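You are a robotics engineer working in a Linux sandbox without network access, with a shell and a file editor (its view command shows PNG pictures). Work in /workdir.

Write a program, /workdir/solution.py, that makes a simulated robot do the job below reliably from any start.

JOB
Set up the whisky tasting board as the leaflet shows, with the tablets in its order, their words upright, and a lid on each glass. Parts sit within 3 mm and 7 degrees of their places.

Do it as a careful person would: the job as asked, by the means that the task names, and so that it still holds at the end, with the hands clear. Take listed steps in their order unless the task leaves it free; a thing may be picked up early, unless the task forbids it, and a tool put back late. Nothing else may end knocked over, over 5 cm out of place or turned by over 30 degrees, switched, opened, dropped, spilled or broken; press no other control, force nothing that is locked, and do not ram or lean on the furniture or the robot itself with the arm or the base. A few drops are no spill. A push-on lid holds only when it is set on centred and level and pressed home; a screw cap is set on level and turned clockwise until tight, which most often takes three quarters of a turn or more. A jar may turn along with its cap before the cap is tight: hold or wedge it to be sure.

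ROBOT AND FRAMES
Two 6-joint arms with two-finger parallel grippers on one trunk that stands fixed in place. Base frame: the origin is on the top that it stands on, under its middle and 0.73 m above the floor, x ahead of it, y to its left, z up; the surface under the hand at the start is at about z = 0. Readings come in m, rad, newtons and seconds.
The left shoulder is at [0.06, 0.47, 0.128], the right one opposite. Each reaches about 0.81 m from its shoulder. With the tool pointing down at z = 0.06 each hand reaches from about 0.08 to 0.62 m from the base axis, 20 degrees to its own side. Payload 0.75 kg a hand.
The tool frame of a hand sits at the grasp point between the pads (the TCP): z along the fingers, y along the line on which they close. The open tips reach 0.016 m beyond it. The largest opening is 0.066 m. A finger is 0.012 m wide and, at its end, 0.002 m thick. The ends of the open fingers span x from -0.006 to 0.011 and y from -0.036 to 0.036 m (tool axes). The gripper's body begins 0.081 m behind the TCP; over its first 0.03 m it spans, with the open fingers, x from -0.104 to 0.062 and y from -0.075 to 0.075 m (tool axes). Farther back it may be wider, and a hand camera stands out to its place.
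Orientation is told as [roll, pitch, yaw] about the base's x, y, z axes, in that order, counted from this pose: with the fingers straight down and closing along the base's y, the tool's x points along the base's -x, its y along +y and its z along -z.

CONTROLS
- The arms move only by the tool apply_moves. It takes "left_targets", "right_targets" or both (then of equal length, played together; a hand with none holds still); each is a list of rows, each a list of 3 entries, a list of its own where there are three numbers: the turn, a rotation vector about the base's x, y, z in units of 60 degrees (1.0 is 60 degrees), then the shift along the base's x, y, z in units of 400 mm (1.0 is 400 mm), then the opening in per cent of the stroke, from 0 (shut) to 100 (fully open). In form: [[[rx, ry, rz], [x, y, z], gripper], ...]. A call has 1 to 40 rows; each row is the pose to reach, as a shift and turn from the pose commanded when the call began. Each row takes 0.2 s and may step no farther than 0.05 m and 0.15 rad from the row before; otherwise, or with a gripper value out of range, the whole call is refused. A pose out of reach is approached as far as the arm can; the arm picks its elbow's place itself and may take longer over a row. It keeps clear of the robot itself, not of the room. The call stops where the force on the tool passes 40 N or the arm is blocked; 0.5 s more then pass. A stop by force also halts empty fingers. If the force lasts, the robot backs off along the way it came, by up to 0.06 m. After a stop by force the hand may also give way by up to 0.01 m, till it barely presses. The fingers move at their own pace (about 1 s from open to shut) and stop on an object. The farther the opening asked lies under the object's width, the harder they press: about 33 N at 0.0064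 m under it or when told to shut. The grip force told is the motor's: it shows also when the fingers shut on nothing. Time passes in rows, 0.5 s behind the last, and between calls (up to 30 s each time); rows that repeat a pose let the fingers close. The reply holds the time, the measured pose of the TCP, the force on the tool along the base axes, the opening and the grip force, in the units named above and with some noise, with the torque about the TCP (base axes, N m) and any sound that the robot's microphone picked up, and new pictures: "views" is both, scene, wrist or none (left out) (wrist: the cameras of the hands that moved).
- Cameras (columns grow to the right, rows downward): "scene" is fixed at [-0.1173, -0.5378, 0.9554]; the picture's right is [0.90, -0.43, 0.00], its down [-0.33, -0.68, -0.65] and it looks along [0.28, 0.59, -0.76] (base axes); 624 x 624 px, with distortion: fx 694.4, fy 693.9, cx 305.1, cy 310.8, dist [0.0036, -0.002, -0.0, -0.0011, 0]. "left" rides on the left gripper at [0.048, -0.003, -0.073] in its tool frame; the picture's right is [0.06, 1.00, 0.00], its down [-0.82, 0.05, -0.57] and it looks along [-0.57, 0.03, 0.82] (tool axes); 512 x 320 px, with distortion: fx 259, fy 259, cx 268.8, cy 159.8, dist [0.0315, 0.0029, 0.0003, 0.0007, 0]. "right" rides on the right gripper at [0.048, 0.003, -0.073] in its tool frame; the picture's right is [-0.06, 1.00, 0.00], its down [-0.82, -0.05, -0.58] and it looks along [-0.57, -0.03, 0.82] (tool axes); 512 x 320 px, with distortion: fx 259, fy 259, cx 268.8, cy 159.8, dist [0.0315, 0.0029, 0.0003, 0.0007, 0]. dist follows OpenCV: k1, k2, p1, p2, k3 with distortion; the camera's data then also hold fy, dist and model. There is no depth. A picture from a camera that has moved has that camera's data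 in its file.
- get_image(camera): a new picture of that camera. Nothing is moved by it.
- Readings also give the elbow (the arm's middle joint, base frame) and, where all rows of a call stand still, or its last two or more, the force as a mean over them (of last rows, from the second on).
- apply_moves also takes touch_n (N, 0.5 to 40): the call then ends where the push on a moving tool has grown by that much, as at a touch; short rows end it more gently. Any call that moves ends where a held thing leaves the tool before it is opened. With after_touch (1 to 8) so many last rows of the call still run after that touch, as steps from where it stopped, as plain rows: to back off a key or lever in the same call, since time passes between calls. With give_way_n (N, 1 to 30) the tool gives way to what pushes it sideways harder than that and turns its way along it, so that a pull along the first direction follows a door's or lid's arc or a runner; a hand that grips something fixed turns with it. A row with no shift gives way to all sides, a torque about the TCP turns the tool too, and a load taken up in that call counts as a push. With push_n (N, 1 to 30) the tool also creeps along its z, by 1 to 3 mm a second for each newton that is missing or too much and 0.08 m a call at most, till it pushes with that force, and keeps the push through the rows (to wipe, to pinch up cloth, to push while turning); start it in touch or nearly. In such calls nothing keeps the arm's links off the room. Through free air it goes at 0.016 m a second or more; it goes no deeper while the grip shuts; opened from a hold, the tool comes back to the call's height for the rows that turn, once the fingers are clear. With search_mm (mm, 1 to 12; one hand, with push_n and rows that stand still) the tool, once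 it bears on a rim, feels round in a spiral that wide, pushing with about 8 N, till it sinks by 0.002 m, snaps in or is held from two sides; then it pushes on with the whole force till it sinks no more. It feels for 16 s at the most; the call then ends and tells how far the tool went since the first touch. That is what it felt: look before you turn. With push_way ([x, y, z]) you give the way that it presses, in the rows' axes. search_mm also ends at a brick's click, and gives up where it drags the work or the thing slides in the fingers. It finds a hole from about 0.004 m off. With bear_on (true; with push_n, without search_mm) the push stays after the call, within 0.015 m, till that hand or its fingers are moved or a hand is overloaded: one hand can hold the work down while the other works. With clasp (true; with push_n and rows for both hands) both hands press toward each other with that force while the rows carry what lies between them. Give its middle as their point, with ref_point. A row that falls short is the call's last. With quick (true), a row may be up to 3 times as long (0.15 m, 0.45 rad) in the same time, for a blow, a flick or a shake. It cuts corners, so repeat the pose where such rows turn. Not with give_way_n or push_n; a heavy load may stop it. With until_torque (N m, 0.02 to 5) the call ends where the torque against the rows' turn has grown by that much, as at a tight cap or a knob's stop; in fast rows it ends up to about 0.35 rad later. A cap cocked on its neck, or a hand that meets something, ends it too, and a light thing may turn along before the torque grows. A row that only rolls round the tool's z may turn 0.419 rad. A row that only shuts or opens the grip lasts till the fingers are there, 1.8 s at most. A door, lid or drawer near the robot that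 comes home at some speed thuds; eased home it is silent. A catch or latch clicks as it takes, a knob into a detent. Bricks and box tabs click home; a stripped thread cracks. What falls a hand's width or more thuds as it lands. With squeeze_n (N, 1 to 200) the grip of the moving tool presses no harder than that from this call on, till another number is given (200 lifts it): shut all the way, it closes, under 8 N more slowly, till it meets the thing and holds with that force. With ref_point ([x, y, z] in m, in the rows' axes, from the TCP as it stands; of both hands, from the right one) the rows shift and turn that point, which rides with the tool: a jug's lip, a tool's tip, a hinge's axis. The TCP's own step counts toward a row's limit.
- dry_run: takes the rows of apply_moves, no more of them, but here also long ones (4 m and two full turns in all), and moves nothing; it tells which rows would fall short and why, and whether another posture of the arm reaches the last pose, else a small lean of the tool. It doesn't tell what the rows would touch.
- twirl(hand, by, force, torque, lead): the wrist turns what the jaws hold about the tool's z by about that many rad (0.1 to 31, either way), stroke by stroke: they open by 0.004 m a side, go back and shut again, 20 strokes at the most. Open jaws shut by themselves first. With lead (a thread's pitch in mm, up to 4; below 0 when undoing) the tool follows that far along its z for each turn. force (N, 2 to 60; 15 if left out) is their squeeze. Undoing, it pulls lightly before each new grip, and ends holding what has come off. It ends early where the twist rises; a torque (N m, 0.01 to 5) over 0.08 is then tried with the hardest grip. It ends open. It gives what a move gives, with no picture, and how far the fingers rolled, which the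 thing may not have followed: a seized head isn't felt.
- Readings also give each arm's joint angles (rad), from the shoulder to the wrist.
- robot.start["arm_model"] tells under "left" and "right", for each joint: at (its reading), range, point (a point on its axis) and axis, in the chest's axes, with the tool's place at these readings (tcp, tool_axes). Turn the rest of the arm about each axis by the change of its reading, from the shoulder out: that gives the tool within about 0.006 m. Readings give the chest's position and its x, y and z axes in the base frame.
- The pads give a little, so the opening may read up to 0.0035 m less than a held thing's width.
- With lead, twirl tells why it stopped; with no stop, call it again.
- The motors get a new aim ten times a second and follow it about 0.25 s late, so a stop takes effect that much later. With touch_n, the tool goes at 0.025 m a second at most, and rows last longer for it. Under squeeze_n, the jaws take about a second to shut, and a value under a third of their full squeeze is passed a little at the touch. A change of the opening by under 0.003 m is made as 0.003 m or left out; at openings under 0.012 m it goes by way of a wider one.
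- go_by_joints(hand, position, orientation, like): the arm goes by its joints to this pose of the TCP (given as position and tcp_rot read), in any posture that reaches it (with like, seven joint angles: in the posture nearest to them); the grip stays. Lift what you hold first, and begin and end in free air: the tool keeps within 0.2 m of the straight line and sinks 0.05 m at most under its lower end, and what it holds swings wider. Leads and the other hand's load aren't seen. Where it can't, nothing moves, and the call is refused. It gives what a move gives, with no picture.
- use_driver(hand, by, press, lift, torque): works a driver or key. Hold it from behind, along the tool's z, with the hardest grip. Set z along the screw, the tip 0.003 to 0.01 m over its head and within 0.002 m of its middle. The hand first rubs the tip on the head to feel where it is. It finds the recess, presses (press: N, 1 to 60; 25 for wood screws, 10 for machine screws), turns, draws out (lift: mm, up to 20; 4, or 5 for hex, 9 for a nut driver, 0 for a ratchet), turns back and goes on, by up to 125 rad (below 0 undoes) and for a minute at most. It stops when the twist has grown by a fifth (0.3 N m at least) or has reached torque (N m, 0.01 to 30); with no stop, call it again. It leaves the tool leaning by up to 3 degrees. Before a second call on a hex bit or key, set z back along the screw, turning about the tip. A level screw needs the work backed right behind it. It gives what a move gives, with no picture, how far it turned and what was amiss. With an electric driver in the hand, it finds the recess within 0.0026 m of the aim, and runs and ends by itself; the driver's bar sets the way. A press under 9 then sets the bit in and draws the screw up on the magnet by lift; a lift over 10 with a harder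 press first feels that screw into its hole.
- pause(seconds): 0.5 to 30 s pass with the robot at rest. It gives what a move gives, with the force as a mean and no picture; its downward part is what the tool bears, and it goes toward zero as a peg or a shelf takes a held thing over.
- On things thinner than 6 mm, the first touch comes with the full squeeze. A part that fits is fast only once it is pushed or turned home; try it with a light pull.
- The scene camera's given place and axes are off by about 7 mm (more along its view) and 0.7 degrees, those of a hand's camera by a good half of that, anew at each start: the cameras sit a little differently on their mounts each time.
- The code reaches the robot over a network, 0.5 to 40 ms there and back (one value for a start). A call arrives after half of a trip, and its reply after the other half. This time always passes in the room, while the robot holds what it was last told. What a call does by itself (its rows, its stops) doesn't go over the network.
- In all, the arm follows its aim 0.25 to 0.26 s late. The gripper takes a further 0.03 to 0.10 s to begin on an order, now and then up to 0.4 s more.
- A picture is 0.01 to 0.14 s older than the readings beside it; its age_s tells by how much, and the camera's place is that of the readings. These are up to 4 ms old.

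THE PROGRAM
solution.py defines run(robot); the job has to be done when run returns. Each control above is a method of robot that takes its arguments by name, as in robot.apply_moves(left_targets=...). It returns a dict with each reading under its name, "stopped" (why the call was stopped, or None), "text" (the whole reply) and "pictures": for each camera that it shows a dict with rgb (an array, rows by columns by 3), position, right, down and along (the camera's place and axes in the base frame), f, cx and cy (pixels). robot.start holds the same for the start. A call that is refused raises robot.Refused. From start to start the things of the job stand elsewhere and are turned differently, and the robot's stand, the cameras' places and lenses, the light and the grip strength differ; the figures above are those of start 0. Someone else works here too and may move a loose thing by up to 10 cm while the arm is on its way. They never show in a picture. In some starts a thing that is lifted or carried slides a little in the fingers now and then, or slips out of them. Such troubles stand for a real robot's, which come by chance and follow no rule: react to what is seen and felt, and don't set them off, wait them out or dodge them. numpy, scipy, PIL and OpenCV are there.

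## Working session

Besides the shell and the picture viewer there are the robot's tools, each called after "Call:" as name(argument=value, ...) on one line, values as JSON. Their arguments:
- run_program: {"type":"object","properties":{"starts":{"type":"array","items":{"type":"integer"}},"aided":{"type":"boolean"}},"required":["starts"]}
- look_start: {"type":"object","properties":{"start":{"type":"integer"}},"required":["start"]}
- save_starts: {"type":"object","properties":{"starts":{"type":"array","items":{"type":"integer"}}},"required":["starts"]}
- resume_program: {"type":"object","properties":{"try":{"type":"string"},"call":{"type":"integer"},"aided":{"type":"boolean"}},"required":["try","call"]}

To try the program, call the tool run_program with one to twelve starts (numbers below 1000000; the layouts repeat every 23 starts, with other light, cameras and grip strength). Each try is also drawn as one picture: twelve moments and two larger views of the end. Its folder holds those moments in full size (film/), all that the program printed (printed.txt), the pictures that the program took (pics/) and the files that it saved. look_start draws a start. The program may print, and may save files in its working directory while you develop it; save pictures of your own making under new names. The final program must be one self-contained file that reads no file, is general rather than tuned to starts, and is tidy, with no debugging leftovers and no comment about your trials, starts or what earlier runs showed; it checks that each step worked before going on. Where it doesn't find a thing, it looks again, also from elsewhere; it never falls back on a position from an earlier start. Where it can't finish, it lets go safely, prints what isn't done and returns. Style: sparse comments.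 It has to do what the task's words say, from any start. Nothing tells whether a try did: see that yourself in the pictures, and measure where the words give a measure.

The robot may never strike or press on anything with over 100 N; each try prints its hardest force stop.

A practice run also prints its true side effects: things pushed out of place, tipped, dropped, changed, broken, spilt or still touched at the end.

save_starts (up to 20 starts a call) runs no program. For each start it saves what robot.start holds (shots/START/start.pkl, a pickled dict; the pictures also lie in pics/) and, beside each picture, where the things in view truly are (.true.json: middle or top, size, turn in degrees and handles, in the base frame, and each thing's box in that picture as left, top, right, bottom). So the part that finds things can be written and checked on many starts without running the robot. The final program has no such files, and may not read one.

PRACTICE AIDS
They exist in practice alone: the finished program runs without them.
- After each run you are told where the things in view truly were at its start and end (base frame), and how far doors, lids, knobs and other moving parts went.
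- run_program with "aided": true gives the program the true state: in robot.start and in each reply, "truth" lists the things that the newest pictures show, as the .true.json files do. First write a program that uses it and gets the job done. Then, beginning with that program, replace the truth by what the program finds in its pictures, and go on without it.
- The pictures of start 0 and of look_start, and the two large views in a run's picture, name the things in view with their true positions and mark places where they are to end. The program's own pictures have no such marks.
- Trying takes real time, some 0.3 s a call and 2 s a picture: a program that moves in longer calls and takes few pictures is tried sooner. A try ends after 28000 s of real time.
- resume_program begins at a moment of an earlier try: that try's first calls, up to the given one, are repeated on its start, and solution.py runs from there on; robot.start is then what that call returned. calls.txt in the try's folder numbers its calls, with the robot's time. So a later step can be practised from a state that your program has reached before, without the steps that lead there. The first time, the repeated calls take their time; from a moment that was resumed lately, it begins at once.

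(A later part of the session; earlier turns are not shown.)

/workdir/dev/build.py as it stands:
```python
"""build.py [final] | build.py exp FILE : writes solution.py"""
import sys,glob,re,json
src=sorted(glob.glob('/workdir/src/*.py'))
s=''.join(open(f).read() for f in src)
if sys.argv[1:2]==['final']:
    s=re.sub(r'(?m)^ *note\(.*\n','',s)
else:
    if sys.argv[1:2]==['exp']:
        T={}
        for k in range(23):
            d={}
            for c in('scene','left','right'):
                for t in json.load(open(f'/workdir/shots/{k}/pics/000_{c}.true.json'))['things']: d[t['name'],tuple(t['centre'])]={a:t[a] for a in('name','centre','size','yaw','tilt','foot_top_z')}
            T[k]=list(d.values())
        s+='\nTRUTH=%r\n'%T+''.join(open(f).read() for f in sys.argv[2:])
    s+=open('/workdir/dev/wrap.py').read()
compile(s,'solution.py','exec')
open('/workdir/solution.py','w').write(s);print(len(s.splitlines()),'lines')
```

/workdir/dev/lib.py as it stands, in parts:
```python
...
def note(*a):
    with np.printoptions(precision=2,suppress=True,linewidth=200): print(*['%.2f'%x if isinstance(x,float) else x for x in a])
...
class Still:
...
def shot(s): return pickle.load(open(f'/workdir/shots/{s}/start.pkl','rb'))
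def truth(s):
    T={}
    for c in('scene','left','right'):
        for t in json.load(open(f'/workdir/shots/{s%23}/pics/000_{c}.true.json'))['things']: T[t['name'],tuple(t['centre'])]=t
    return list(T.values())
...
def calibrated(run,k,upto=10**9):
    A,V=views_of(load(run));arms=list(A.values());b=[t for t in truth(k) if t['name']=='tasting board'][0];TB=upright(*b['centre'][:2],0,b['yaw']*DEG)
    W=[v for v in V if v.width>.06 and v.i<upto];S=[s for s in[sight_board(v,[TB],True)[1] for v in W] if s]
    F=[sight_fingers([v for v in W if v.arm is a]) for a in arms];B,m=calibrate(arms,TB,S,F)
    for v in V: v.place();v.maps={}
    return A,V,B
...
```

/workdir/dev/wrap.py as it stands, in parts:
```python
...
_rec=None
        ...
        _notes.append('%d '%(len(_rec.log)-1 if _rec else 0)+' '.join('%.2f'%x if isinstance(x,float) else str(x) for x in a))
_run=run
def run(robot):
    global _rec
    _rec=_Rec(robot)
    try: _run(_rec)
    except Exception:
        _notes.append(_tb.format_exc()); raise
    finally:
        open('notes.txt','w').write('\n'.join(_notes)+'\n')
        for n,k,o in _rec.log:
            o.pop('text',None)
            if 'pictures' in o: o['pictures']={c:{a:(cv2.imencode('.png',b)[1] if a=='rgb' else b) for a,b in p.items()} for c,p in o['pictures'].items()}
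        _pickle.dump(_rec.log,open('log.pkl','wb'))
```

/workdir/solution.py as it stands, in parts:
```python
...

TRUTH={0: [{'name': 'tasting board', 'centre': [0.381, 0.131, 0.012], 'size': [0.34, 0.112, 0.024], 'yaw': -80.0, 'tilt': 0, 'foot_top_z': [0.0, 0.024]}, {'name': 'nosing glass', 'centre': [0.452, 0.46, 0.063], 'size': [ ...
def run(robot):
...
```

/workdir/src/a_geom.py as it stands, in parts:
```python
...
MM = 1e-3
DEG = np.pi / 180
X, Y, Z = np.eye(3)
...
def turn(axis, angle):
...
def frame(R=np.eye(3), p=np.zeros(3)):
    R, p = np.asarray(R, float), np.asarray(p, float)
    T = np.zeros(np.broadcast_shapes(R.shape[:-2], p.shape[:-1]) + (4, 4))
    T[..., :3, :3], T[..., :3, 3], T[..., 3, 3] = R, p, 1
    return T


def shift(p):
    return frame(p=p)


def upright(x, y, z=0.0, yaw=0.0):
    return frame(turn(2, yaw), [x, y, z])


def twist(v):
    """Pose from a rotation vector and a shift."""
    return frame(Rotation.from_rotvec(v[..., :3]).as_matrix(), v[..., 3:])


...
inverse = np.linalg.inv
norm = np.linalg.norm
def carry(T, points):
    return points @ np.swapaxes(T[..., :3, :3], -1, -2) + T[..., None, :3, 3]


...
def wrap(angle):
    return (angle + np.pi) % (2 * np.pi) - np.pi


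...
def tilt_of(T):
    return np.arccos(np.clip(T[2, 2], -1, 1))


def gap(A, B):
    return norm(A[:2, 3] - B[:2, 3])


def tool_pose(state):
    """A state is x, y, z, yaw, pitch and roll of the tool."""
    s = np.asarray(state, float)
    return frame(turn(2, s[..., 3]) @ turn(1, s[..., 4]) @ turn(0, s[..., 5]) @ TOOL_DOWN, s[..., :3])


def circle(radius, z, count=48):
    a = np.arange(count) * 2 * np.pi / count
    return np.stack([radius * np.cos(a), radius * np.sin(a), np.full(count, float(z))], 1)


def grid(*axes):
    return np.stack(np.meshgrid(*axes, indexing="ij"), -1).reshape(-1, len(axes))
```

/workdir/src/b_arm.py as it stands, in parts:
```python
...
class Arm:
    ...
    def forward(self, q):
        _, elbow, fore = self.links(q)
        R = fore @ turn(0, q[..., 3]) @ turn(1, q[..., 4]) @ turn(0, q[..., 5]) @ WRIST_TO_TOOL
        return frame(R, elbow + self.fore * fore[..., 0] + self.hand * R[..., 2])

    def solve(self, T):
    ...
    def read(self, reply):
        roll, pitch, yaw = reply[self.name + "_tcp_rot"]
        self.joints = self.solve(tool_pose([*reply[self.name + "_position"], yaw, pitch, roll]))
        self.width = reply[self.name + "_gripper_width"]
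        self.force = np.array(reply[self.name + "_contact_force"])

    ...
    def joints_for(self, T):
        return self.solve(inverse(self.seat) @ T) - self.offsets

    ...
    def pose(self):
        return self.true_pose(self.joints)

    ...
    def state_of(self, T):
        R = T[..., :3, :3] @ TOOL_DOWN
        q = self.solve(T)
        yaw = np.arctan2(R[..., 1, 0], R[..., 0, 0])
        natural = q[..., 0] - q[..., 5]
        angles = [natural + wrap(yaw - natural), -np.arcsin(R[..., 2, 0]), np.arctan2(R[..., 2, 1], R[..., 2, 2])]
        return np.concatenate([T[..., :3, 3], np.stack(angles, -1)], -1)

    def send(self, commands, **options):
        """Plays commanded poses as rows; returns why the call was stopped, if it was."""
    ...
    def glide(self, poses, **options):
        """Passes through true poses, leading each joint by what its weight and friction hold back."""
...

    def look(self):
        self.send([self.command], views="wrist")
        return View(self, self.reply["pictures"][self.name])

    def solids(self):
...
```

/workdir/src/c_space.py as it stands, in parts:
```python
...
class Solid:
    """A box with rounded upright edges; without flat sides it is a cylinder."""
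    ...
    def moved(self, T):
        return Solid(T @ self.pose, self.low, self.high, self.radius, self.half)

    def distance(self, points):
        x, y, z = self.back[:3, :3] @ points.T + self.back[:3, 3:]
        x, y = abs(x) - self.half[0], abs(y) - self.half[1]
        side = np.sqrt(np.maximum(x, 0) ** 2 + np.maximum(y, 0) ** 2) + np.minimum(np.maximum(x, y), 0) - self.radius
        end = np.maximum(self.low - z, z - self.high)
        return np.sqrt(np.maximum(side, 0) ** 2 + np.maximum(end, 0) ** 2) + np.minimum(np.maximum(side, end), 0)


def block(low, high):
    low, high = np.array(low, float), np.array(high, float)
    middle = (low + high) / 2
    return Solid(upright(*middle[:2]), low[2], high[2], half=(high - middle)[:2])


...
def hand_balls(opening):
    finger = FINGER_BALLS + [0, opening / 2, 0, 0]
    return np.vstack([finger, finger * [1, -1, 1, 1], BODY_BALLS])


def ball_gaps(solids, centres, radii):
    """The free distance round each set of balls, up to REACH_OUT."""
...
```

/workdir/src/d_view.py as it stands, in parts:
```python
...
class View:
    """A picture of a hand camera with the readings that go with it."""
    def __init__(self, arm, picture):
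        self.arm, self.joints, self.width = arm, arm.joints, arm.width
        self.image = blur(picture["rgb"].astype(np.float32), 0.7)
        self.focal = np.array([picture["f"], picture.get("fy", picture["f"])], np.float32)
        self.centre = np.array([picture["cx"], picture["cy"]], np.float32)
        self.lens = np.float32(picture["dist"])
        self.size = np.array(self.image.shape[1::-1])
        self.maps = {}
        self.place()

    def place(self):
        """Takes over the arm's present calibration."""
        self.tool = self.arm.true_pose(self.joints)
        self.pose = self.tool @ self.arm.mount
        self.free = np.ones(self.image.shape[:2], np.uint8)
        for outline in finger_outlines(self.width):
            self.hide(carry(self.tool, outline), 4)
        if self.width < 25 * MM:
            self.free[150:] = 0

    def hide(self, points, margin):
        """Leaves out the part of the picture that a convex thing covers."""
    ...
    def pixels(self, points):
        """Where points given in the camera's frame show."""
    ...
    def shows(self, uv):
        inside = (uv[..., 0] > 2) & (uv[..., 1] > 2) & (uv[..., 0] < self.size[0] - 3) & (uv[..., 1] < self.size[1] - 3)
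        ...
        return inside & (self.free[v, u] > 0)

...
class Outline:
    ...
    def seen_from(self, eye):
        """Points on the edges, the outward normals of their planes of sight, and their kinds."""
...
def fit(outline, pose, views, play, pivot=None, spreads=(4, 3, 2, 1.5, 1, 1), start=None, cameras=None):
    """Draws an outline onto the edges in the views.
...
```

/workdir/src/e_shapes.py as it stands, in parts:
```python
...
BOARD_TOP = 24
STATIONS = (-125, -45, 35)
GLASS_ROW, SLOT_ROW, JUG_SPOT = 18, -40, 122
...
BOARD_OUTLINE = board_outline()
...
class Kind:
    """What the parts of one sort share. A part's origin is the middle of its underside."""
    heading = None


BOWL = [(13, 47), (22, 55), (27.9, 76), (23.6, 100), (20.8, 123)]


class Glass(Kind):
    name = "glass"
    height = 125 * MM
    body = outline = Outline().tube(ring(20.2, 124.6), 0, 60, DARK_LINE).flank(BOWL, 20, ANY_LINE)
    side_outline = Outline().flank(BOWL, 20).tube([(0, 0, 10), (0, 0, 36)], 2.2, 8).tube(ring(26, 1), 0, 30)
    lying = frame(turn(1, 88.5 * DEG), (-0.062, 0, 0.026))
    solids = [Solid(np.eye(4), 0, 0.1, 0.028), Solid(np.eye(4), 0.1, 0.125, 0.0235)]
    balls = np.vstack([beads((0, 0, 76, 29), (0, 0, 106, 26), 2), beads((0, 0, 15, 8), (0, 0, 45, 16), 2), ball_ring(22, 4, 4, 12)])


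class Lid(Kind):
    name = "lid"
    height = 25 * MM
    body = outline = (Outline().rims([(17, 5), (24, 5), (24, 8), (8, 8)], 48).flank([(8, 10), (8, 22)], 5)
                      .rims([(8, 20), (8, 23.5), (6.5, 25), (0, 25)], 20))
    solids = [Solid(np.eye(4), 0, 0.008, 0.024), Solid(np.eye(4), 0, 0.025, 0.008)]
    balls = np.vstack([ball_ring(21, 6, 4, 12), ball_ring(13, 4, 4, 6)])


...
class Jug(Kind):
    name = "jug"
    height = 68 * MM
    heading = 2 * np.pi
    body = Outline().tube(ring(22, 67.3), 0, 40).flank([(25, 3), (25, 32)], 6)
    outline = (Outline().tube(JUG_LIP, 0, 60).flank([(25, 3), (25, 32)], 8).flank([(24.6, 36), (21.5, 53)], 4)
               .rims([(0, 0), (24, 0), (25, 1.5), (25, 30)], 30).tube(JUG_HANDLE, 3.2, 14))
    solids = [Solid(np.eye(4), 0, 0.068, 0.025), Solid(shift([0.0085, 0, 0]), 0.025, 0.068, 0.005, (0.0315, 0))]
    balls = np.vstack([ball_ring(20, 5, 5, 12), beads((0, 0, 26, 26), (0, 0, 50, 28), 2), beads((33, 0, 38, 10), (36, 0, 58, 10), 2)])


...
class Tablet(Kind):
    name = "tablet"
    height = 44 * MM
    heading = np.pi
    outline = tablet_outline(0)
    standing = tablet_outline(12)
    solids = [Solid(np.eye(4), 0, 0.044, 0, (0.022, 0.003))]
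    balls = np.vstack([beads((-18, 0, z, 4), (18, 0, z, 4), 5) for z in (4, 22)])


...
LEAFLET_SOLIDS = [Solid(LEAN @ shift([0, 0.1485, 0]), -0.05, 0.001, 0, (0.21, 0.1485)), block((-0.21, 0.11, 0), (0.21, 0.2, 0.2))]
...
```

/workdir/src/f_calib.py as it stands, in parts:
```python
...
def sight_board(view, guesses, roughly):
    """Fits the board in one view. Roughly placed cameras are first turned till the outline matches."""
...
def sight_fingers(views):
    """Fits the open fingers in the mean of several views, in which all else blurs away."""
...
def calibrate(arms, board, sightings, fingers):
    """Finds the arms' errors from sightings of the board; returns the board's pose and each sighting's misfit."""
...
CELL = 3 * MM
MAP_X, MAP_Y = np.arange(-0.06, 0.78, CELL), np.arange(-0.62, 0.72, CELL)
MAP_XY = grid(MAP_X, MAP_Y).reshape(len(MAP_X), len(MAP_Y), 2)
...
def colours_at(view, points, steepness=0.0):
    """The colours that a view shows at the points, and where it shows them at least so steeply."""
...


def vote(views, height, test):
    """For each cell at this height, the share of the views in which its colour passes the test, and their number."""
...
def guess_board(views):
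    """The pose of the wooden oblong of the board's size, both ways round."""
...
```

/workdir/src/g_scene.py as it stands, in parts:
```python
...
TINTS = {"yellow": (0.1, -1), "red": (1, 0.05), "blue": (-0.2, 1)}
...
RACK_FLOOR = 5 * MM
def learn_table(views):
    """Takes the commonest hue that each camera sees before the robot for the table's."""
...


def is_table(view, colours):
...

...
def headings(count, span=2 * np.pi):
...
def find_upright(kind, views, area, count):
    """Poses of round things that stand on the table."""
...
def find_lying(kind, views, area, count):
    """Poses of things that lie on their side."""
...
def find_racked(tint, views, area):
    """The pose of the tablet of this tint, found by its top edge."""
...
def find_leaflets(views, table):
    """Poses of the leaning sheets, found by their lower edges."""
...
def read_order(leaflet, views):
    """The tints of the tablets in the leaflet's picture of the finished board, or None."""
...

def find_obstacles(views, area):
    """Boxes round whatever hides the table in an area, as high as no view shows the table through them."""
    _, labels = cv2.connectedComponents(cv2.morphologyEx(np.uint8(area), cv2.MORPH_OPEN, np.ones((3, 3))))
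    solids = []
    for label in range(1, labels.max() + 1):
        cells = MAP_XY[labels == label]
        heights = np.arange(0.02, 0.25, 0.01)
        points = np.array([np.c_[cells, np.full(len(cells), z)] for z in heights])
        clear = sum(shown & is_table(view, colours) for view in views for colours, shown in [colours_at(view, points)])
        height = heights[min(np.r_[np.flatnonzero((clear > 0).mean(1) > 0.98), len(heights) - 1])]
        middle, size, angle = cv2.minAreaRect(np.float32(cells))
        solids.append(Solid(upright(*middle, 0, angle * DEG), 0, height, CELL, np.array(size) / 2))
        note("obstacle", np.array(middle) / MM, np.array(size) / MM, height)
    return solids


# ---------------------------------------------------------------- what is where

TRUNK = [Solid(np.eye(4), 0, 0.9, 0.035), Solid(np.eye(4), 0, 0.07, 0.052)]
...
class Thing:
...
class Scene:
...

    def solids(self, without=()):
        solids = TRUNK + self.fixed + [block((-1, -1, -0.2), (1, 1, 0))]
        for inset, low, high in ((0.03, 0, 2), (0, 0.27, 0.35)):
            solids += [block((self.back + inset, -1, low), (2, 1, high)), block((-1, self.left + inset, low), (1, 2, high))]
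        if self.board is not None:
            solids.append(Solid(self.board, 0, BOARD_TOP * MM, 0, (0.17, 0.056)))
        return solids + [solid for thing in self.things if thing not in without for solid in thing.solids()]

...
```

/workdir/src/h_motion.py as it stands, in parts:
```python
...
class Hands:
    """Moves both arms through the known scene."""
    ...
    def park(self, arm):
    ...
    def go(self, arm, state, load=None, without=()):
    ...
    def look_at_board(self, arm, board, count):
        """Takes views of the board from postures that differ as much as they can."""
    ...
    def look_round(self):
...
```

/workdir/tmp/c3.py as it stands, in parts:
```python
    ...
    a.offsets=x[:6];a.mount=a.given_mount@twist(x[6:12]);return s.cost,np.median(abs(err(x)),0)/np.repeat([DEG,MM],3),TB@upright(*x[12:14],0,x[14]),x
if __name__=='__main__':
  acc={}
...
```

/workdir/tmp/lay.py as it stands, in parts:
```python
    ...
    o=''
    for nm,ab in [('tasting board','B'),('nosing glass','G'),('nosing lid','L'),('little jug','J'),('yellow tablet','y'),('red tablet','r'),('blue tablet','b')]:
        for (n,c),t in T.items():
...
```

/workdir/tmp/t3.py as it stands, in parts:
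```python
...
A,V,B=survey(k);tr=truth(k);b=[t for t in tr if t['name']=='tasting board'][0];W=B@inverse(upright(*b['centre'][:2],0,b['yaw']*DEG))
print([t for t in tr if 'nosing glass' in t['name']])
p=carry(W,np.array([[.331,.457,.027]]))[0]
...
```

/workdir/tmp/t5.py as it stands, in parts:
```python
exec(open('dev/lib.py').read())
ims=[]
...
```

View /workdir/tmp/a.png

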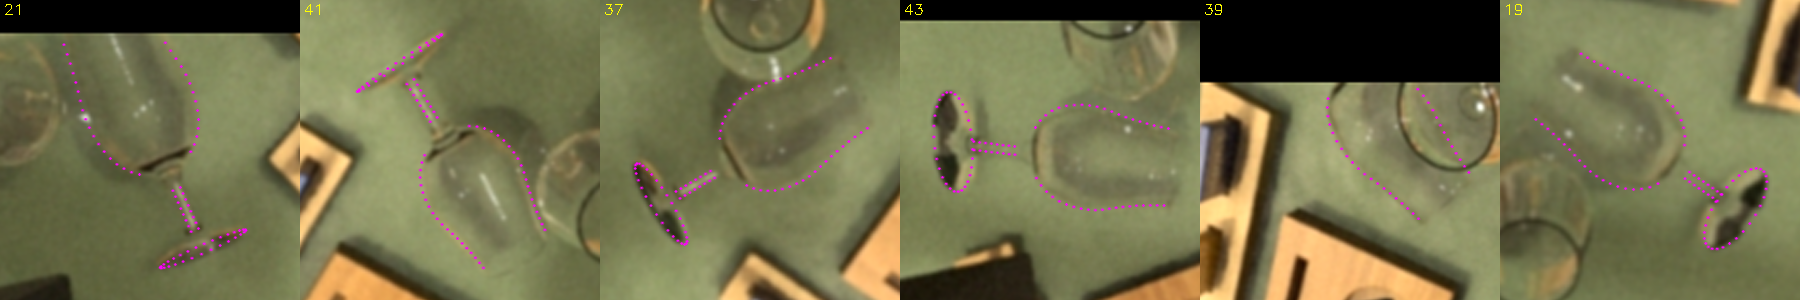

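```bash
cd /workdir && python3 - <<'E'
s=open('src/g_scene.py').read()
old=s[s.index('def find_obstacles'):s.index('# ---------------------------------------------------------------- what is where')]
new='''def find_obstacles(views, area):
    """Stacks of boxes round whatever hides the table in an area, up to where the table shows past it."""
    _, labels = cv2.connectedComponents(cv2.morphologyEx(np.uint8(area), cv2.MORPH_OPEN, np.ones((3, 3))))
    solids = []
    for label in range(1, labels.max() + 1):
        cells = MAP_XY[labels == label]
        for height in (0.04, 0.07, 0.11, 0.15, 0.2):
            middle, size, angle = cv2.minAreaRect(np.float32(cells))
            solids.append(Solid(upright(*middle, 0, angle * DEG), 0, height + 0.005, CELL, np.array(size) / 2))
            note("obstacle", np.array(middle) / MM, np.array(size) / MM, height)
            seen = [(view, *colours_at(view, np.c_[cells, np.full(len(cells), height)][None])) for view in views]
            cells = cells[~np.any([shown & is_table(view, colours) for view, colours, shown in seen], 0)[0]]
            if len(cells) < 8:
                break
    return solids


'''
s=s.replace(old,new)
open('src/g_scene.py','w').write(s)

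s=open('src/e_shapes.py').read()
s=s.replace('''    """What the parts of one sort share. A part's origin is the middle of its underside."""
    heading = None
''','''    """What the parts of one sort share. A part's origin is the middle of its underside.

    It is held at the height waist, where it is width wide, with the fingers closing along one of closings.
    It repeats itself after a turn by heading, and sinks by depth into its place.
    """
    heading = None
    closings = np.arange(0, 360, 15) * DEG
    depth = 6 * MM
''')
s=s.replace('''    height = 125 * MM
''','''    height, waist, width, opening, squeeze = 125 * MM, 76 * MM, 56 * MM, 66 * MM, 12
''')
s=s.replace('''    height = 25 * MM
''','''    height, waist, width, opening, squeeze = 25 * MM, 18.5 * MM, 16 * MM, 34 * MM, 20
    depth = 5 * MM
''')
s=s.replace('''    height = 68 * MM
''','''    height, waist, width, opening, squeeze = 68 * MM, 30 * MM, 50 * MM, 64 * MM, 20
    closings = np.add.outer([90, 270], np.arange(-36, 37, 12)).ravel() * DEG
''')
s=s.replace('''    height = 44 * MM
''','''    height, waist, width, opening, squeeze = 44 * MM, 31 * MM, 44 * MM, 54 * MM, 20
    closings = np.array([0, np.pi])
    depth = 14 * MM
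''')
open('src/e_shapes.py','w').write(s)
E
cat > src/i_plan.py <<'E'


# ---------------------------------------------------------------- choosing grips

PAD = np.array([3.2, 0, 8]) * MM
PITCHES = np.array([0, 10, -10, 20, -20, 30, -30, 40, -40, 48, -48]) * DEG
HOVER = 45 * MM

Plan = namedtuple("Plan", "cost arm grip goal")


def backed(tools, distance):
    return tools @ shift([0, 0, -distance])


def raised(poses, height):
    return shift([0, 0, height]) @ poses


def load_of(kind, grip):
    return np.c_[carry(grip, kind.balls[:, :3]), kind.balls[:, 3]]


def turned_alike(kind, pose):
    """The poses in which a thing looks as it does in this one."""
    return pose @ np.array(headings(round(2 * np.pi / (kind.heading or 15 * DEG))))


def grips_of(kind, pose):
    """Poses of a thing in the tool's frame for each way to take it with the fingers closing level."""
    lines = (pose[:3, :3] @ turn(2, kind.closings))[..., 0]
    lines = lines[abs(lines[:, 2]) < 0.12]
    angles = grid(np.arctan2(lines[:, 1], lines[:, 0]) - np.pi / 2, PITCHES, [0])
    tools = tool_pose(np.c_[np.tile(carry(pose, Z[None] * kind.waist), (len(angles), 1)), angles]) @ shift(-PAD)
    grips = inverse(tools) @ pose
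    spare = ball_gaps(kind.solids, carry(inverse(grips), hand_balls(kind.opening)[:, :3]), hand_balls(kind.opening)[:, 3])
    return grips[spare > 0]


def stance_costs(space, tools, lift):
    """How awkward it is to work at these tool poses; infinite where there is no room."""
    costs = np.full(len(tools), np.inf)
    states = space.arm.state_of(tools)
    room = space.room(states)
    ok = np.flatnonzero((room > 1.5 * MM) & (abs(states[:, 4]) < 52 * DEG) & (abs(states[:, 5]) < 20 * DEG))
    if len(ok):
        around = np.stack([backed(tools[ok], HOVER), backed(tools[ok], HOVER / 2), raised(tools[ok], lift)])
        room = np.minimum(room[ok], space.room(space.arm.state_of(around)).min(0) - 2 * MM)
        joints = space.arm.joints_for(tools[ok])
        costs[ok] = np.where(room > 1.5 * MM, 14 * MM / np.clip(room, MM, 14 * MM) - 1, np.inf)
        costs[ok] += (states[ok, 4] / (35 * DEG)) ** 2 + 0.2 * (joints[:, 5] / (150 * DEG)) ** 2 + np.maximum(joints[:, 1] / (20 * DEG) - 1.5, 0) ** 2
    return costs


def plan_moves(spaces, kind, pose, goals):
    """The ways to bring a thing from its pose to one of the goals with one grip, the best first."""
    plans = []
    grips = grips_of(kind, pose)
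    for space in spaces:
        takes = stance_costs(space, pose @ inverse(grips), kind.depth + 20 * MM)
        usable = np.flatnonzero(np.isfinite(takes))
        if len(usable):
            tools = goals[None] @ inverse(grips[usable])[:, None]
            _, first, index = np.unique(tools.round(3).reshape(-1, 16) + 0.0, return_index=True, return_inverse=True, axis=0)
            puts = stance_costs(space, tools.reshape(-1, 4, 4)[first], kind.depth + 20 * MM)[index].reshape(tools.shape[:2])
            swing = space.arm.state_of(tools)[..., 3] - space.arm.state_of(pose @ inverse(grips[usable]))[:, None, 3]
            costs = takes[usable, None] + puts + 0.1 * abs(swing)
            plans += [Plan(costs[i, j], space.arm, grips[usable[i]], goals[j]) for i, j in enumerate(costs.argmin(1))]
    return sorted((plan for plan in plans if np.isfinite(plan.cost)), key=lambda plan: plan.cost)
E
cat > tmp/p1.py <<'E'
exec(open('dev/lib.py').read())
def world(k):
    tr=truth(k);R=Still(shot(k));H=Hands(R);S=H.scene
    b=[t for t in tr if t['name']=='tasting board'][0];S.board=B=upright(*b['centre'][:2],0,b['yaw']*DEG)
    ty=[t for t in tr if t['name']=='yellow tablet'][0]['centre'];dx,dy=ty[0]-.213,ty[1]-.27
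    ol=[t for t in tr if t['name']=='optic leaflet']
    if ol: dx,dy=ol[0]['centre'][0]-.577,ol[0]['centre'][1]+.37
    S.back,S.left=.69+dx,.57+dy
    tl=[t for t in tr if t['name']=='tasting board leaflet'];L=[upright(.48+dx,-.37+dy,0,-np.pi/2),upright(*tl[0]['centre'][:2],0,tl[0]['yaw']*DEG)@shift([0,-.0965,0]) if tl else upright(.475+dx,.16+dy,0,-np.pi/2)]
    S.fixed=[s.moved(T) for T in L for s in LEAFLET_SOLIDS]+[Solid(upright(.278+dx,-.238+dy),0,.045,0,(.055,.045)),Solid(upright(.278+dx,-.238+dy),0,.075,0,(.04,.03)),Solid(upright(.3+dx,-.372+dy),0,.115,0,(.05,.05)),Solid(upright(.408+dx,-.26+dy),0,.075,.014)]
    for t in tr:
        n=t['name'];T=upright(*t['centre'][:2],0,t['yaw']*DEG)
        if 'tablet' in n: S.things.append(Thing(Tablet,raised(T,.005),n.split()[0]));S.fixed.append(Solid(T,0,.014,0,(.036,.016)))
        if n=='nosing glass': S.things.append(Thing(Glass,T if t['tilt']==0 else upright(.333,.463,0,-20*DEG)@Glass.lying))
        if n=='nosing lid': S.things.append(Thing(Lid,T))
        if n=='little jug': S.things.append(Thing(Jug,T@shift([-.0085,0,0])))
    return H,S,B
if __name__=='__main__':
  for k in range(23):
    H,S,B=world(k);out=[];t0=time.time()
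    G={Tablet:[B@upright(x*MM,-.04,.01) for x in STATIONS],Glass:[B@upright(x*MM,.018,.018) for x in STATIONS],Lid:[B@upright(x*MM,.018,.138) for x in STATIONS],Jug:[B@upright(.122,0,.018)]}
    for K in(Tablet,Glass,Lid,Jug):
        th=[t for t in S.things if t.kind is K];th.sort(key=lambda t:('yellow','red','blue').index(t.tint) if t.tint else -t.pose[1,3]*np.sign(-B[1,0]))
        for t,g in zip(th,G[K]):
            sp=[H.space(a,K.opening,without=[t]) for a in H.arms];P=plan_moves(sp,K,t.pose,turned_alike(K,g))
            if P: p=P[0];out.append('%s:%s%+.0f/%.1f'%(K.name[0],p.arm.name[0].upper(),p.arm.state_of(t.pose@inverse(p.grip))[4]/DEG,p.cost))
            else:
                mid=upright(.3,0);f=lambda T:''.join(s.arm.name[0] for s in sp if np.isfinite(stance_costs(s,T@inverse(grips_of(K,T)),.03)).any())
                out.append('%s:--(%s>%s)'%(K.name[0],f(t.pose),f(g)))
            t.pose=g
    print(k,*out,'%.1f'%(time.time()-t0))
E
python3 tmp/p1.py
```

```text
0 t:L-0/1.1 t:L-0/0.6 t:L-10/1.2 g:L-0/0.0 g:L-0/0.0 g:R-30/2.4 l:L-0/1.8 l:L-0/1.8 l:L-10/3.2 j:R+10/1.3 0.2
1 t:L-0/1.1 t:L-0/0.6 t:L-10/1.2 g:L-0/0.0 g:L-0/0.0 g:R-30/2.4 l:L-0/1.8 l:L-0/1.8 l:L-0/1.8 j:R+10/1.2 0.2
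2 t:L-10/1.7 t:L-0/0.7 t:L-0/0.6 g:R-10/0.7 g:L-0/0.1 g:L-0/0.1 l:L-10/2.5 l:L-0/1.8 l:L-0/1.8 j:L-10/0.5 0.2
3 t:L-0/1.1 t:L-0/0.6 t:L+10/0.8 g:L-0/0.0 g:L+10/0.2 g:L-0/0.0 l:L-0/1.8 l:L-0/1.8 l:L-0/2.4 j:L+10/0.9 0.2
4 t:L-0/1.1 t:L-0/0.6 t:L+10/0.8 g:L-0/0.0 g:L-0/0.1 g:R-30/1.7 l:L+10/2.2 l:L-0/1.8 l:L-10/2.8 j:R-10/0.5 0.2
5 t:L-0/1.0 t:L-0/0.6 t:L-0/0.5 g:L+20/0.7 g:L-0/0.0 g:L-40/3.8 l:L-0/1.9 l:L-20/4.0 l:L-20/3.7 j:L+10/0.6 0.2
6 t:L-0/1.1 t:L-0/0.6 t:L+10/0.8 g:L-0/0.0 g:L+10/0.2 g:R-40/3.1 l:L-0/1.8 l:L-0/1.8 l:L-0/2.4 j:R-20/1.0 0.2
7 t:L-0/1.1 t:L-0/0.6 t:L-0/0.6 g:L-0/0.0 g:L-0/0.3 g:L-10/0.7 l:L-0/1.8 l:L-0/1.9 l:L+40/7.3 j:L+10/0.6 0.2
8 t:L-0/1.0 t:L-0/0.6 t:L-10/0.8 g:L-0/0.0 g:L-0/0.1 g:L+30/3.3 l:L-0/1.8 l:L-10/2.5 l:L-48/9.6 j:L+10/0.5 0.2
9 t:L-0/1.0 t:L-0/0.6 t:L-0/0.5 g:L-0/0.0 g:L+40/5.3 g:L-40/3.6 l:L-0/1.8 l:L-0/1.8 l:L-0/2.2 j:R-20/1.7 0.2
10 t:L+10/1.4 t:L-0/0.6 t:L-10/1.3 g:L-0/0.0 g:L+10/0.5 g:L-30/2.4 l:L-0/1.8 l:L-0/1.8 l:L-0/2.0 j:R+20/1.5 0.2
11 t:L-0/1.1 t:L-0/0.6 t:L-10/1.2 g:L-0/0.0 g:L-0/0.0 g:R-30/1.8 l:L+10/2.2 l:L-0/1.8 l:L-0/1.8 j:R+10/0.7 0.2
12 t:L-0/1.0 t:L-0/0.6 t:L-0/0.5 g:L-0/0.0 g:L-0/0.0 g:L-40/3.5 l:L-0/1.8 l:L-0/1.8 l:L-0/1.8 j:L-0/1.6 0.2
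13 t:L-0/1.1 t:L-0/0.6 t:L+10/0.8 g:L+10/0.2 g:L-0/0.2 g:L-30/2.7 l:L+10/2.2 l:L-0/2.5 l:L-10/2.9 j:L+10/0.4 0.2
14 t:L+10/1.7 t:L-0/0.6 t:L+20/1.8 g:R-10/0.2 g:L+30/1.6 g:L-0/0.1 l:R-10/2.3 l:L-20/3.7 l:L-0/1.8 j:L-20/1.2 0.2
15 t:L+10/1.4 t:L-0/0.6 t:L-0/0.5 g:L-0/0.0 g:L+20/0.7 g:L-10/0.6 l:L-0/1.8 l:L-0/1.8 l:L-0/1.8 j:L+10/1.0 0.2
16 t:L-0/1.1 t:L-0/0.6 t:L-0/0.6 g:L-0/0.0 g:L-0/0.1 g:L-30/2.2 l:L+20/2.9 l:L-0/1.8 l:L-10/2.6 j:L+10/0.7 0.2
17 t:L-0/1.1 t:L-0/0.6 t:L+10/0.9 g:L-0/0.0 g:L-0/0.0 g:L-20/1.5 l:L-0/1.8 l:L-0/1.8 l:L-10/3.0 j:R-20/2.7 0.2
18 t:L-10/2.3 t:L-10/1.3 t:--(>l) g:L-10/0.2 g:L-0/0.0 g:L-0/0.0 l:R-10/2.4 l:L-10/2.7 l:L+10/2.2 j:L-20/1.6 0.2
19 t:L-0/1.1 t:L-20/1.6 t:L-10/1.2 g:L-0/0.0 g:L-0/0.0 g:L-0/0.0 l:L-0/1.8 l:L-0/1.8 l:L-20/4.7 j:R-20/1.2 0.2
20 t:L-0/1.2 t:L-0/0.6 t:L-10/1.2 g:L-10/0.6 g:L-0/0.1 g:L+10/0.2 l:L-0/2.4 l:L-0/1.8 l:L+20/2.9 j:L-10/0.8 0.2
21 t:L+20/1.9 t:L-0/0.6 t:L+30/2.4 g:L-0/0.0 g:L+10/0.2 g:L-0/0.0 l:L-0/1.8 l:L-0/1.8 l:L-10/2.7 j:--(r>lr) 0.3
22 t:L+10/1.4 t:L-0/0.6 t:L-20/1.8 g:L-0/0.0 g:L-0/0.0 g:R-30/2.4 l:L+20/2.9 l:L-0/1.8 l:L-0/2.1 j:R-20/0.8 0.2
```

```bash
cd /workdir && python3 - <<'E'
s=open('src/b_arm.py').read()
s=s.replace('''    def look(self):
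        self.send([self.command], views="wrist")
        return View(self, self.reply["pictures"][self.name])
''','''    def nudge(self, move, point, rotation=np.zeros(3), **options):
        """Adds a small shift, and a turn about a point, to the commanded pose."""
        wanted = shift(point + move) @ twist(np.r_[rotation, 0, 0, 0]) @ shift(-point) @ self.pose
        return self.send([self.forward(self.solve(self.command) + self.joints_for(wanted) - self.joints)], **options)

    def slide(self, goal, step=5 * MM, **options):
        """Goes straight to a pose nearby."""
        start = self.pose
        rotation, move = Rotation.from_matrix(goal[:3, :3] @ start[:3, :3].T).as_rotvec(), goal[:3, 3] - start[:3, 3]
        count = int(max(norm(move) / step, norm(rotation) / 0.05)) + 1
        shares = np.arange(1, count + 1)[:, None] / count
        turns = Rotation.from_rotvec(rotation * shares).as_matrix()
        return self.glide(frame(turns @ start[:3, :3], start[:3, 3] + move * shares), **options)

    def grip(self, opening, **options):
        self.opening = opening
        return self.send([self.command], **options)

    def look(self):
        self.send([self.command], views="wrist")
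        return View(self, self.reply["pictures"][self.name])
''')
open('src/b_arm.py','w').write(s)
E
cat > src/j_work.py <<'E'


# ---------------------------------------------------------------- the job

Place = namedtuple("Place", "pose mouth")


def corners_of(solid):
    rim = circle(solid.radius, 0, 12)[:, None] + grid(*[(-h, h) for h in solid.half], (solid.low, solid.high))
    return carry(solid.pose, rim.reshape(-1, 3))


class Work(Hands):
    def survey(self):
        views = self.look_round()
        guesses = guess_board(views)
        results = [sight_board(view, guesses, True) for view in views]
        flips = [flip for flip, _ in results]
        flip = int(flips.count(1) > flips.count(0))
        sightings = [seen for way, seen in results if way == flip]
        for arm in self.arms:
            more = self.look_at_board(arm, guesses[flip], 7)
            sightings += [sight_board(view, [guesses[flip]], True)[1] for view in more]
            views += more
        fingers = [sight_fingers([view for view in views if view.arm is arm]) for arm in self.arms]
        board, _ = calibrate(self.arms, guesses[flip], [s for s in sightings if s], fingers)
        for view in views:
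            view.place()
        sightings = [sight_board(view, [board], False)[1] for view in views]
        board, misfits = calibrate(self.arms, board, [s for s in sightings if s], fingers)
        note("misfits", len(misfits), np.percentile(misfits, [50, 90, 100]))
        for view in views:
            view.place()
        learn_table(views)
        scene = self.scene
        table, counts = vote(views, 0.0, is_table)
        scene.board = board
        scene.back, scene.left = MAP_X[(table > 0.5).sum(1) > 10].max(), MAP_Y[(table > 0.5).sum(0) > 30].max()
        leaflets = find_leaflets(views, table)
        self.order = next(filter(None, (read_order(leaflet, views) for leaflet in leaflets)))
        scene.fixed = [solid.moved(leaflet) for leaflet in leaflets for solid in LEAFLET_SOLIDS]
        bases = [solid for arm in self.arms for solid in arm.base]
        area = scene.free(8 * MM, bases) & (counts > 1)
        scene.things += [Thing(Tablet, pose, tint) for tint in TINTS for pose in find_racked(tint, views, area)]
        scene.fixed += [Solid(thing.pose, -RACK_FLOOR, 0.01, 0, (0.036, 0.016)) for thing in scene.things]
        for kind, count in ((Glass, 3), (Lid, 3), (Jug, 1)):
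            scene.things += [Thing(kind, pose) for pose in find_upright(kind, views, area, count)]
        count = 3 - sum(thing.kind is Glass for thing in scene.things)
        if count:
            scene.things += [Thing(Glass, pose) for pose in find_lying(Glass, views, scene.free(15 * MM, bases) & (counts > 3), count)]
        before = (MAP_XY[..., 0] > 0.03) & (MAP_XY[..., 0] < min(leaflet[0, 3] for leaflet in leaflets))
        scene.fixed += find_obstacles(views, scene.free(12 * MM, bases) & (counts > 1) & (table < 0.3) & before)
        note("STATE", dump(self))

    def refit(self, thing, view):
        outline = Tablet.standing if thing.kind is Tablet else thing.kind.outline if tilt_of(thing.pose) < 0.5 else thing.kind.side_outline
        middle = shift(carry(thing.pose, Z[None] * thing.kind.waist)[0])
        found = fit(outline, thing.pose, [view], (0.3, 0.3, 3, 3, 3, 1), middle, (8, 6, 4, 3, 2, 1.5))
        note("refit", thing.name, found.support, found.count, delta(thing.pose, found.pose), mark(view, outline, found.pose))
        return found

    def in_hand(self, thing, view, grip):
        found = fit(thing.kind.outline, view.tool @ grip, [view], (1, 3, 2, 3, 1, 3), view.tool @ shift(PAD), (10, 7, 5, 4, 3, 2))
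        note("in hand", thing.name, found.support, found.count, delta(view.tool @ grip, found.pose), mark(view, thing.kind.outline, found.pose))
        return inverse(view.tool) @ found.pose

    def board_seen(self, view, near):
        for thing in self.scene.things:
            view.hide(np.vstack([corners_of(solid) for solid in thing.solids()]), 3)
        board = self.scene.board
        found = fit(BOARD_OUTLINE, board, [view], (0.2, 0.2, 0.7, 2, 2, 0.7), shift(near[:3, 3]), (6, 4, 3, 2, 1.5, 1))
        note("board", found.support, found.count, delta(near, found.pose @ inverse(board) @ near), mark(view, BOARD_OUTLINE, found.pose))
        return found.pose @ inverse(board) @ near

    def lower(self, arm, grip, goal, heights, turning):
        """Brings what is held down through heights over its goal, keeping it over the goal."""
        for height in heights:
            now = arm.pose @ grip
            error = goal[:3, 3] - now[:3, 3]
            rotation = Rotation.from_matrix(goal[:3, :3] @ now[:3, :3].T).as_rotvec()
            arm.nudge(np.r_[0.7 * error[:2], min(error[2] + height, -0.5 * MM)], now[:3, 3], turning * rotation)
            note("  lower", height / MM, delta(goal, arm.pose @ grip), arm.force)

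    def take(self, thing, plan):
        arm, kind = plan.arm, thing.kind
        arm.opening = kind.opening
        self.go(arm, arm.state_of(backed(thing.pose @ inverse(plan.grip), HOVER)))
        thing.pose = self.refit(thing, arm.look()).pose
        tool = thing.pose @ inverse(plan.grip)
        arm.slide(backed(tool, 12 * MM))
        note("  near", delta(tool, arm.pose))
        for back in (8, 4, 0):
            now = arm.pose
            arm.nudge(0.8 * (backed(tool, back * MM) - now)[:3, 3], now[:3, 3])
            note("  near", delta(tool, arm.pose))
        thing.pose = self.refit(thing, arm.look()).pose
        arm.grip(0, squeeze_n=kind.squeeze)
        note("gripped", arm.width / MM, arm.reply[arm.name + "_grip_force"], delta(tool, arm.pose))
        grip = self.in_hand(thing, arm.look(), inverse(arm.pose) @ thing.pose)
        arm.slide(raised(arm.pose, kind.depth + 20 * MM))
        return self.in_hand(thing, arm.look(), grip)

    def put(self, thing, plan, grip):
        arm, kind, goal = plan.arm, thing.kind, plan.goal
        self.go(arm, arm.state_of(raised(goal, kind.depth + 20 * MM) @ inverse(grip)), load_of(kind, grip), [thing])
        for heights, turning in (([16, 13, 10], 0.7), ([7, 5, 3, 2], 0)):
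            view = arm.look()
            grip = self.in_hand(thing, view, grip)
            thing.pose = view.tool @ grip
            if kind is Lid:
                glass = min((t for t in self.scene.things if t.kind is Glass), key=lambda t: gap(t.pose, goal))
                view.hide(np.vstack([corners_of(solid) for solid in thing.solids()]), 3)
                aim = shift(carry(self.refit(glass, view).pose, Z[None] * 0.12)[0] - goal[:3, 3]) @ goal
            else:
                aim = self.board_seen(view, goal)
            self.lower(arm, grip, aim, kind.depth + np.array(heights) * MM, turning)
        self.in_hand(thing, arm.look(), grip)
        stalls = 0
        for _ in range(16):
            now = arm.pose @ grip
            arm.nudge(np.r_[0.4 * (aim - now)[:2, 3] * (stalls == 0), -2.5 * MM], now[:3, 3])
            note("  down", delta(aim, arm.pose @ grip), arm.force)
            stalls = stalls + 1 if (now - arm.pose @ grip)[2, 3] < 0.8 * MM else 0
            if stalls == 3:
                break
        view = arm.look()
        thing.pose = view.tool @ self.in_hand(thing, view, grip)
        arm.grip(kind.opening)
        note("released", delta(aim, arm.pose @ grip))
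        arm.slide(backed(arm.pose, HOVER))
        thing.pose = self.refit(thing, arm.look()).pose
        note("PLACED", thing.name, delta(goal, thing.pose))

    def bring(self, things, goal):
        options = []
        for thing in things:
            spaces = [self.space(arm, thing.kind.opening, without=[thing]) for arm in self.arms]
            options += [(plan.cost, thing, plan) for plan in plan_moves(spaces, thing.kind, thing.pose, turned_alike(thing.kind, goal))[:1]]
        _, thing, plan = min(options, key=lambda option: option[0])
        note("BRING", thing.name, plan.arm.name, plan.cost)
        self.put(thing, plan, self.take(thing, plan))
        return thing

    def set_up(self):
        board, things = self.scene.board, self.scene.things
        for x, tint in zip(STATIONS, self.order):
            self.bring([t for t in things if t.tint == tint], board @ upright(x * MM, SLOT_ROW * MM, BOARD_TOP * MM - Tablet.depth))
        for kind, z in ((Glass, 0.018), (Lid, 0.138)):
            left = [t for t in things if t.kind is kind]
            for x in STATIONS[::1 if board[1, 0] > 0 else -1]:
                left.remove(self.bring(left, board @ upright(x * MM, GLASS_ROW * MM, z)))
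        self.bring([t for t in things if t.kind is Jug], board @ upright(JUG_SPOT * MM, 0, 0.018))
        for arm in self.arms:
            self.park(arm)


def run(robot):
    work = Work(robot)
    work.survey()
    work.set_up()
E
python3 - <<'E'
s=open('/workdir/src/g_scene.py').read()
old=s[s.index("    def solids(self, without=()):"):]
new='''    def standing(self, without=()):
        board = [] if self.board is None else [Solid(self.board, 0, BOARD_TOP * MM, 0, (0.17, 0.056))]
        return TRUNK + self.fixed + board + [solid for thing in self.things if thing not in without for solid in thing.solids()]

    def solids(self, without=()):
        solids = self.standing(without) + [block((-1, -1, -0.2), (1, 1, 0))]
        for inset, low, high in ((0.03, 0, 2), (0, 0.27, 0.35)):
            solids += [block((self.back + inset, -1, low), (2, 1, high)), block((-1, self.left + inset, low), (1, 2, high))]
        return solids

    def free(self, margin, more=(), without=()):
        """The cells of the table that lie so far from all that stands on it."""
        points = np.dstack([MAP_XY, np.full(MAP_XY.shape[:2], 0.01)]).reshape(-1, 3)
        area = (points[:, 0] < self.back - margin) & (points[:, 1] < self.left - margin)
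        for solid in self.standing(without) + list(more):
            area &= solid.distance(points) > margin
        return area.reshape(MAP_XY.shape[:2])
'''
open('/workdir/src/g_scene.py','w').write(s.replace(old,new))
s=open('/workdir/src/d_view.py').read()
s=s.replace('''        self.maps = {}
        self.place()
''','''        self.place()
''').replace('''        self.free = np.ones(self.image.shape[:2], np.uint8)
''','''        self.free, self.maps = np.ones(self.image.shape[:2], np.uint8), {}
''').replace('''        if self.width < 25 * MM:
            self.free[150:] = 0
''','')
open('/workdir/src/d_view.py','w').write(s)
s=open('/workdir/dev/wrap.py').read()
s=s.replace("_run=run\n",'''_marks=[];_states=[]
def delta(A,B):
    """world-axis rotation (deg) and shift (mm) from A to B"""
    return np.r_[Rotation.from_matrix(B[:3,:3]@A[:3,:3].T).as_rotvec()/DEG,(B-A)[:3,3]/MM].round(1)
def mark(view,outline,pose):
    T=inverse(view.pose)@pose;uv=view.pixels(carry(T,outline.seen_from(inverse(T)[:3,3])[0]))
    _marks.append((len(_rec.log)-1 if _rec else 0,view.arm.name,uv[view.shows(uv)].astype(np.float32),pose));return ''
def dump(w):
    _states.append(({a.name:(a.offsets,a.mount,a.seat) for a in w.arms},w.scene.board));return ' '.join('%s%s'%(t.name,(t.pose[:3,3]/MM).round().astype(int)) for t in w.scene.things)
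_run=run
''').replace("        _pickle.dump(_rec.log,open('log.pkl','wb'))","        _pickle.dump(_rec.log,open('log.pkl','wb'));_pickle.dump((_marks,_states),open('marks.pkl','wb'))")
open('/workdir/dev/wrap.py','w').write(s)
E
python3 dev/build.py
```

```text
1521 lines
```

Call:
run_program(starts=[0,3])

```text
start 0: the program ran to its end; ended at 589 s after 410 calls; force stops 1, the hardest at 40 N; side effects: none; picture: runs/011_start0/film.png
truly, at the start (base frame, m): tasting board middle [0.381, 0.131, 0.012], turned -80.0 degrees; nosing glass middle [0.452, 0.46, 0.063], turned 172.0 degrees; nosing lid middle [0.098, 0.15, 0.013], turned -116.0 degrees; yellow tablet middle [0.213, 0.27, 0.027], turned -90.0 degrees; nosing glass middle [0.337, 0.374, 0.063], turned 101.0 degrees; nosing lid middle [0.152, 0.046, 0.013], turned -66.0 degrees; red tablet middle [0.213, 0.2, 0.027], turned -90.0 degrees; nosing glass middle [0.41, -0.148, 0.063], turned 134.0 degrees; nosing lid middle [0.118, -0.12, 0.013], turned 62.0 degrees; blue tablet middle [0.213, 0.34, 0.027], turned -90.0 degrees; little jug middle [0.225, -0.06, 0.034], turned 113.0 degrees; perished seal middle [0.408, -0.49, 0.004], turned 90.0 degrees; optic top middle [0.408, -0.41, 0.01], turned 90.0 degrees; sight glass middle [0.408, -0.33, 0.026], turned 90.0 degrees; optic leaflet middle [0.577, -0.37, 0.133], turned -90.0 degrees; corked nut middle [0.408, -0.26, 0.021], turned 90.0 degrees
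truly, at the end (base frame, m): tasting board middle [0.383, 0.129, 0.012], turned -80.0 degrees; nosing glass middle [0.392, 0.177, 0.077], turned 177.0 degrees; nosing lid middle [0.392, 0.177, 0.145], turned -129.0 degrees; yellow tablet middle [0.322, 0.244, 0.031], turned -80.0 degrees; nosing glass middle [0.406, 0.098, 0.077], turned 98.0 degrees; nosing lid middle [0.407, 0.097, 0.145], turned -69.0 degrees; red tablet middle [0.336, 0.166, 0.031], turned -80.0 degrees; nosing glass middle [0.379, 0.256, 0.077], turned 146.0 degrees; nosing lid middle [0.379, 0.256, 0.145], turned 70.0 degrees; blue tablet middle [0.35, 0.087, 0.031], turned -80.0 degrees; little jug middle [0.407, -0.001, 0.048], turned -79.0 degrees; optic top middle [0.408, -0.41, 0.01], turned 90.0 degrees; sight glass middle [0.408, -0.33, 0.026], turned 90.0 degrees; new seal middle [0.278, -0.49, 0.004], turned 90.0 degrees; perished seal middle [0.408, -0.49, 0.004], turned 90.0 degrees; optic leaflet middle [0.577, -0.37, 0.133], turned -90.0 degrees

start 3: the program crashed; ended at 153 s after 68 calls; force stops 0; side effects: none; picture: runs/011_start3/film.png
truly, at the start (base frame, m): tasting board middle [0.37, 0.177, 0.012], turned -89.0 degrees; nosing glass middle [0.096, 0.194, 0.063], turned 102.0 degrees; nosing lid middle [0.245, 0.089, 0.013], turned 88.0 degrees; yellow tablet middle [0.213, 0.27, 0.027], turned -90.0 degrees; nosing glass middle [0.486, 0.428, 0.063], turned -5.0 degrees; nosing lid middle [0.06, 0.097, 0.013], turned 44.0 degrees; red tablet middle [0.213, 0.2, 0.027], turned -90.0 degrees; nosing glass middle [0.223, -0.007, 0.063], turned 84.0 degrees; nosing lid middle [0.116, -0.074, 0.013], turned 170.0 degrees; blue tablet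 middle [0.213, 0.34, 0.027], turned -90.0 degrees; little jug middle [0.143, 0.105, 0.034], turned 80.0 degrees; perished seal middle [0.408, -0.49, 0.004], turned 90.0 degrees; optic top middle [0.408, -0.41, 0.01], turned 90.0 degrees; sight glass middle [0.408, -0.33, 0.026], turned 90.0 degrees; new seal middle [0.278, -0.49, 0.004], turned 90.0 degrees; optic leaflet middle [0.577, -0.37, 0.133], turned -90.0 degrees
truly, at the end (base frame, m): tasting board middle [0.37, 0.177, 0.012], turned -89.0 degrees; nosing glass middle [0.096, 0.194, 0.063], turned 102.0 degrees; nosing lid middle [0.245, 0.089, 0.013], turned 88.0 degrees; yellow tablet middle [0.213, 0.27, 0.027], turned -90.0 degrees; nosing glass middle [0.486, 0.428, 0.063], turned -5.0 degrees; nosing lid middle [0.06, 0.097, 0.013], turned 44.0 degrees; red tablet middle [0.213, 0.2, 0.027], turned -90.0 degrees; nosing glass middle [0.223, -0.007, 0.063], turned 84.0 degrees; nosing lid middle [0.116, -0.074, 0.013], turned 170.0 degrees; blue tablet middle [0.213, 0.34, 0.027], turned -90.0 degrees; little jug middle [0.143, 0.105, 0.034], turned 80.0 degrees; tasting board leaflet middle [0.574, 0.14, 0.133], turned -90.0 degrees; scrap tray middle [0.278, -0.235, 0.011], turned -90.0 degrees; corked nut middle [0.408, -0.26, 0.021], turned 90.0 degrees
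Traceback (most recent call last):
  File "solution.py", line 1513, in run
    try: _run(_rec)
         ~~~~^^^^^^
  File "solution.py", line 1478, in run
    work.set_up()
    ~~~~~~~~~~~^^
  File "solution.py", line 1465, in set_up
    self.bring([t for t in things if t.tint == tint], board @ upright(x * MM, SLOT_ROW * MM, BOARD_TOP * MM - Tablet.depth))
    ~~~~~~~~~~^^^^^^^^^^^^^^^^^^^^^^^^^^^^^^^^^^^^^^^^^^^^^^^^^^^^^^^^^^^^^^^^^^^^^^^^^^^^^^^^^^^^^^^^^^^^^^^^^^^^^^^^^^^^^^
  File "solution.py", line 1457, in bring
    _, thing, plan = min(options, key=lambda option: option[0])
                     ~~~^^^^^^^^^^^^^^^^^^^^^^^^^^^^^^^^^^^^^^^
ValueError: min() iterable argument is empty
```

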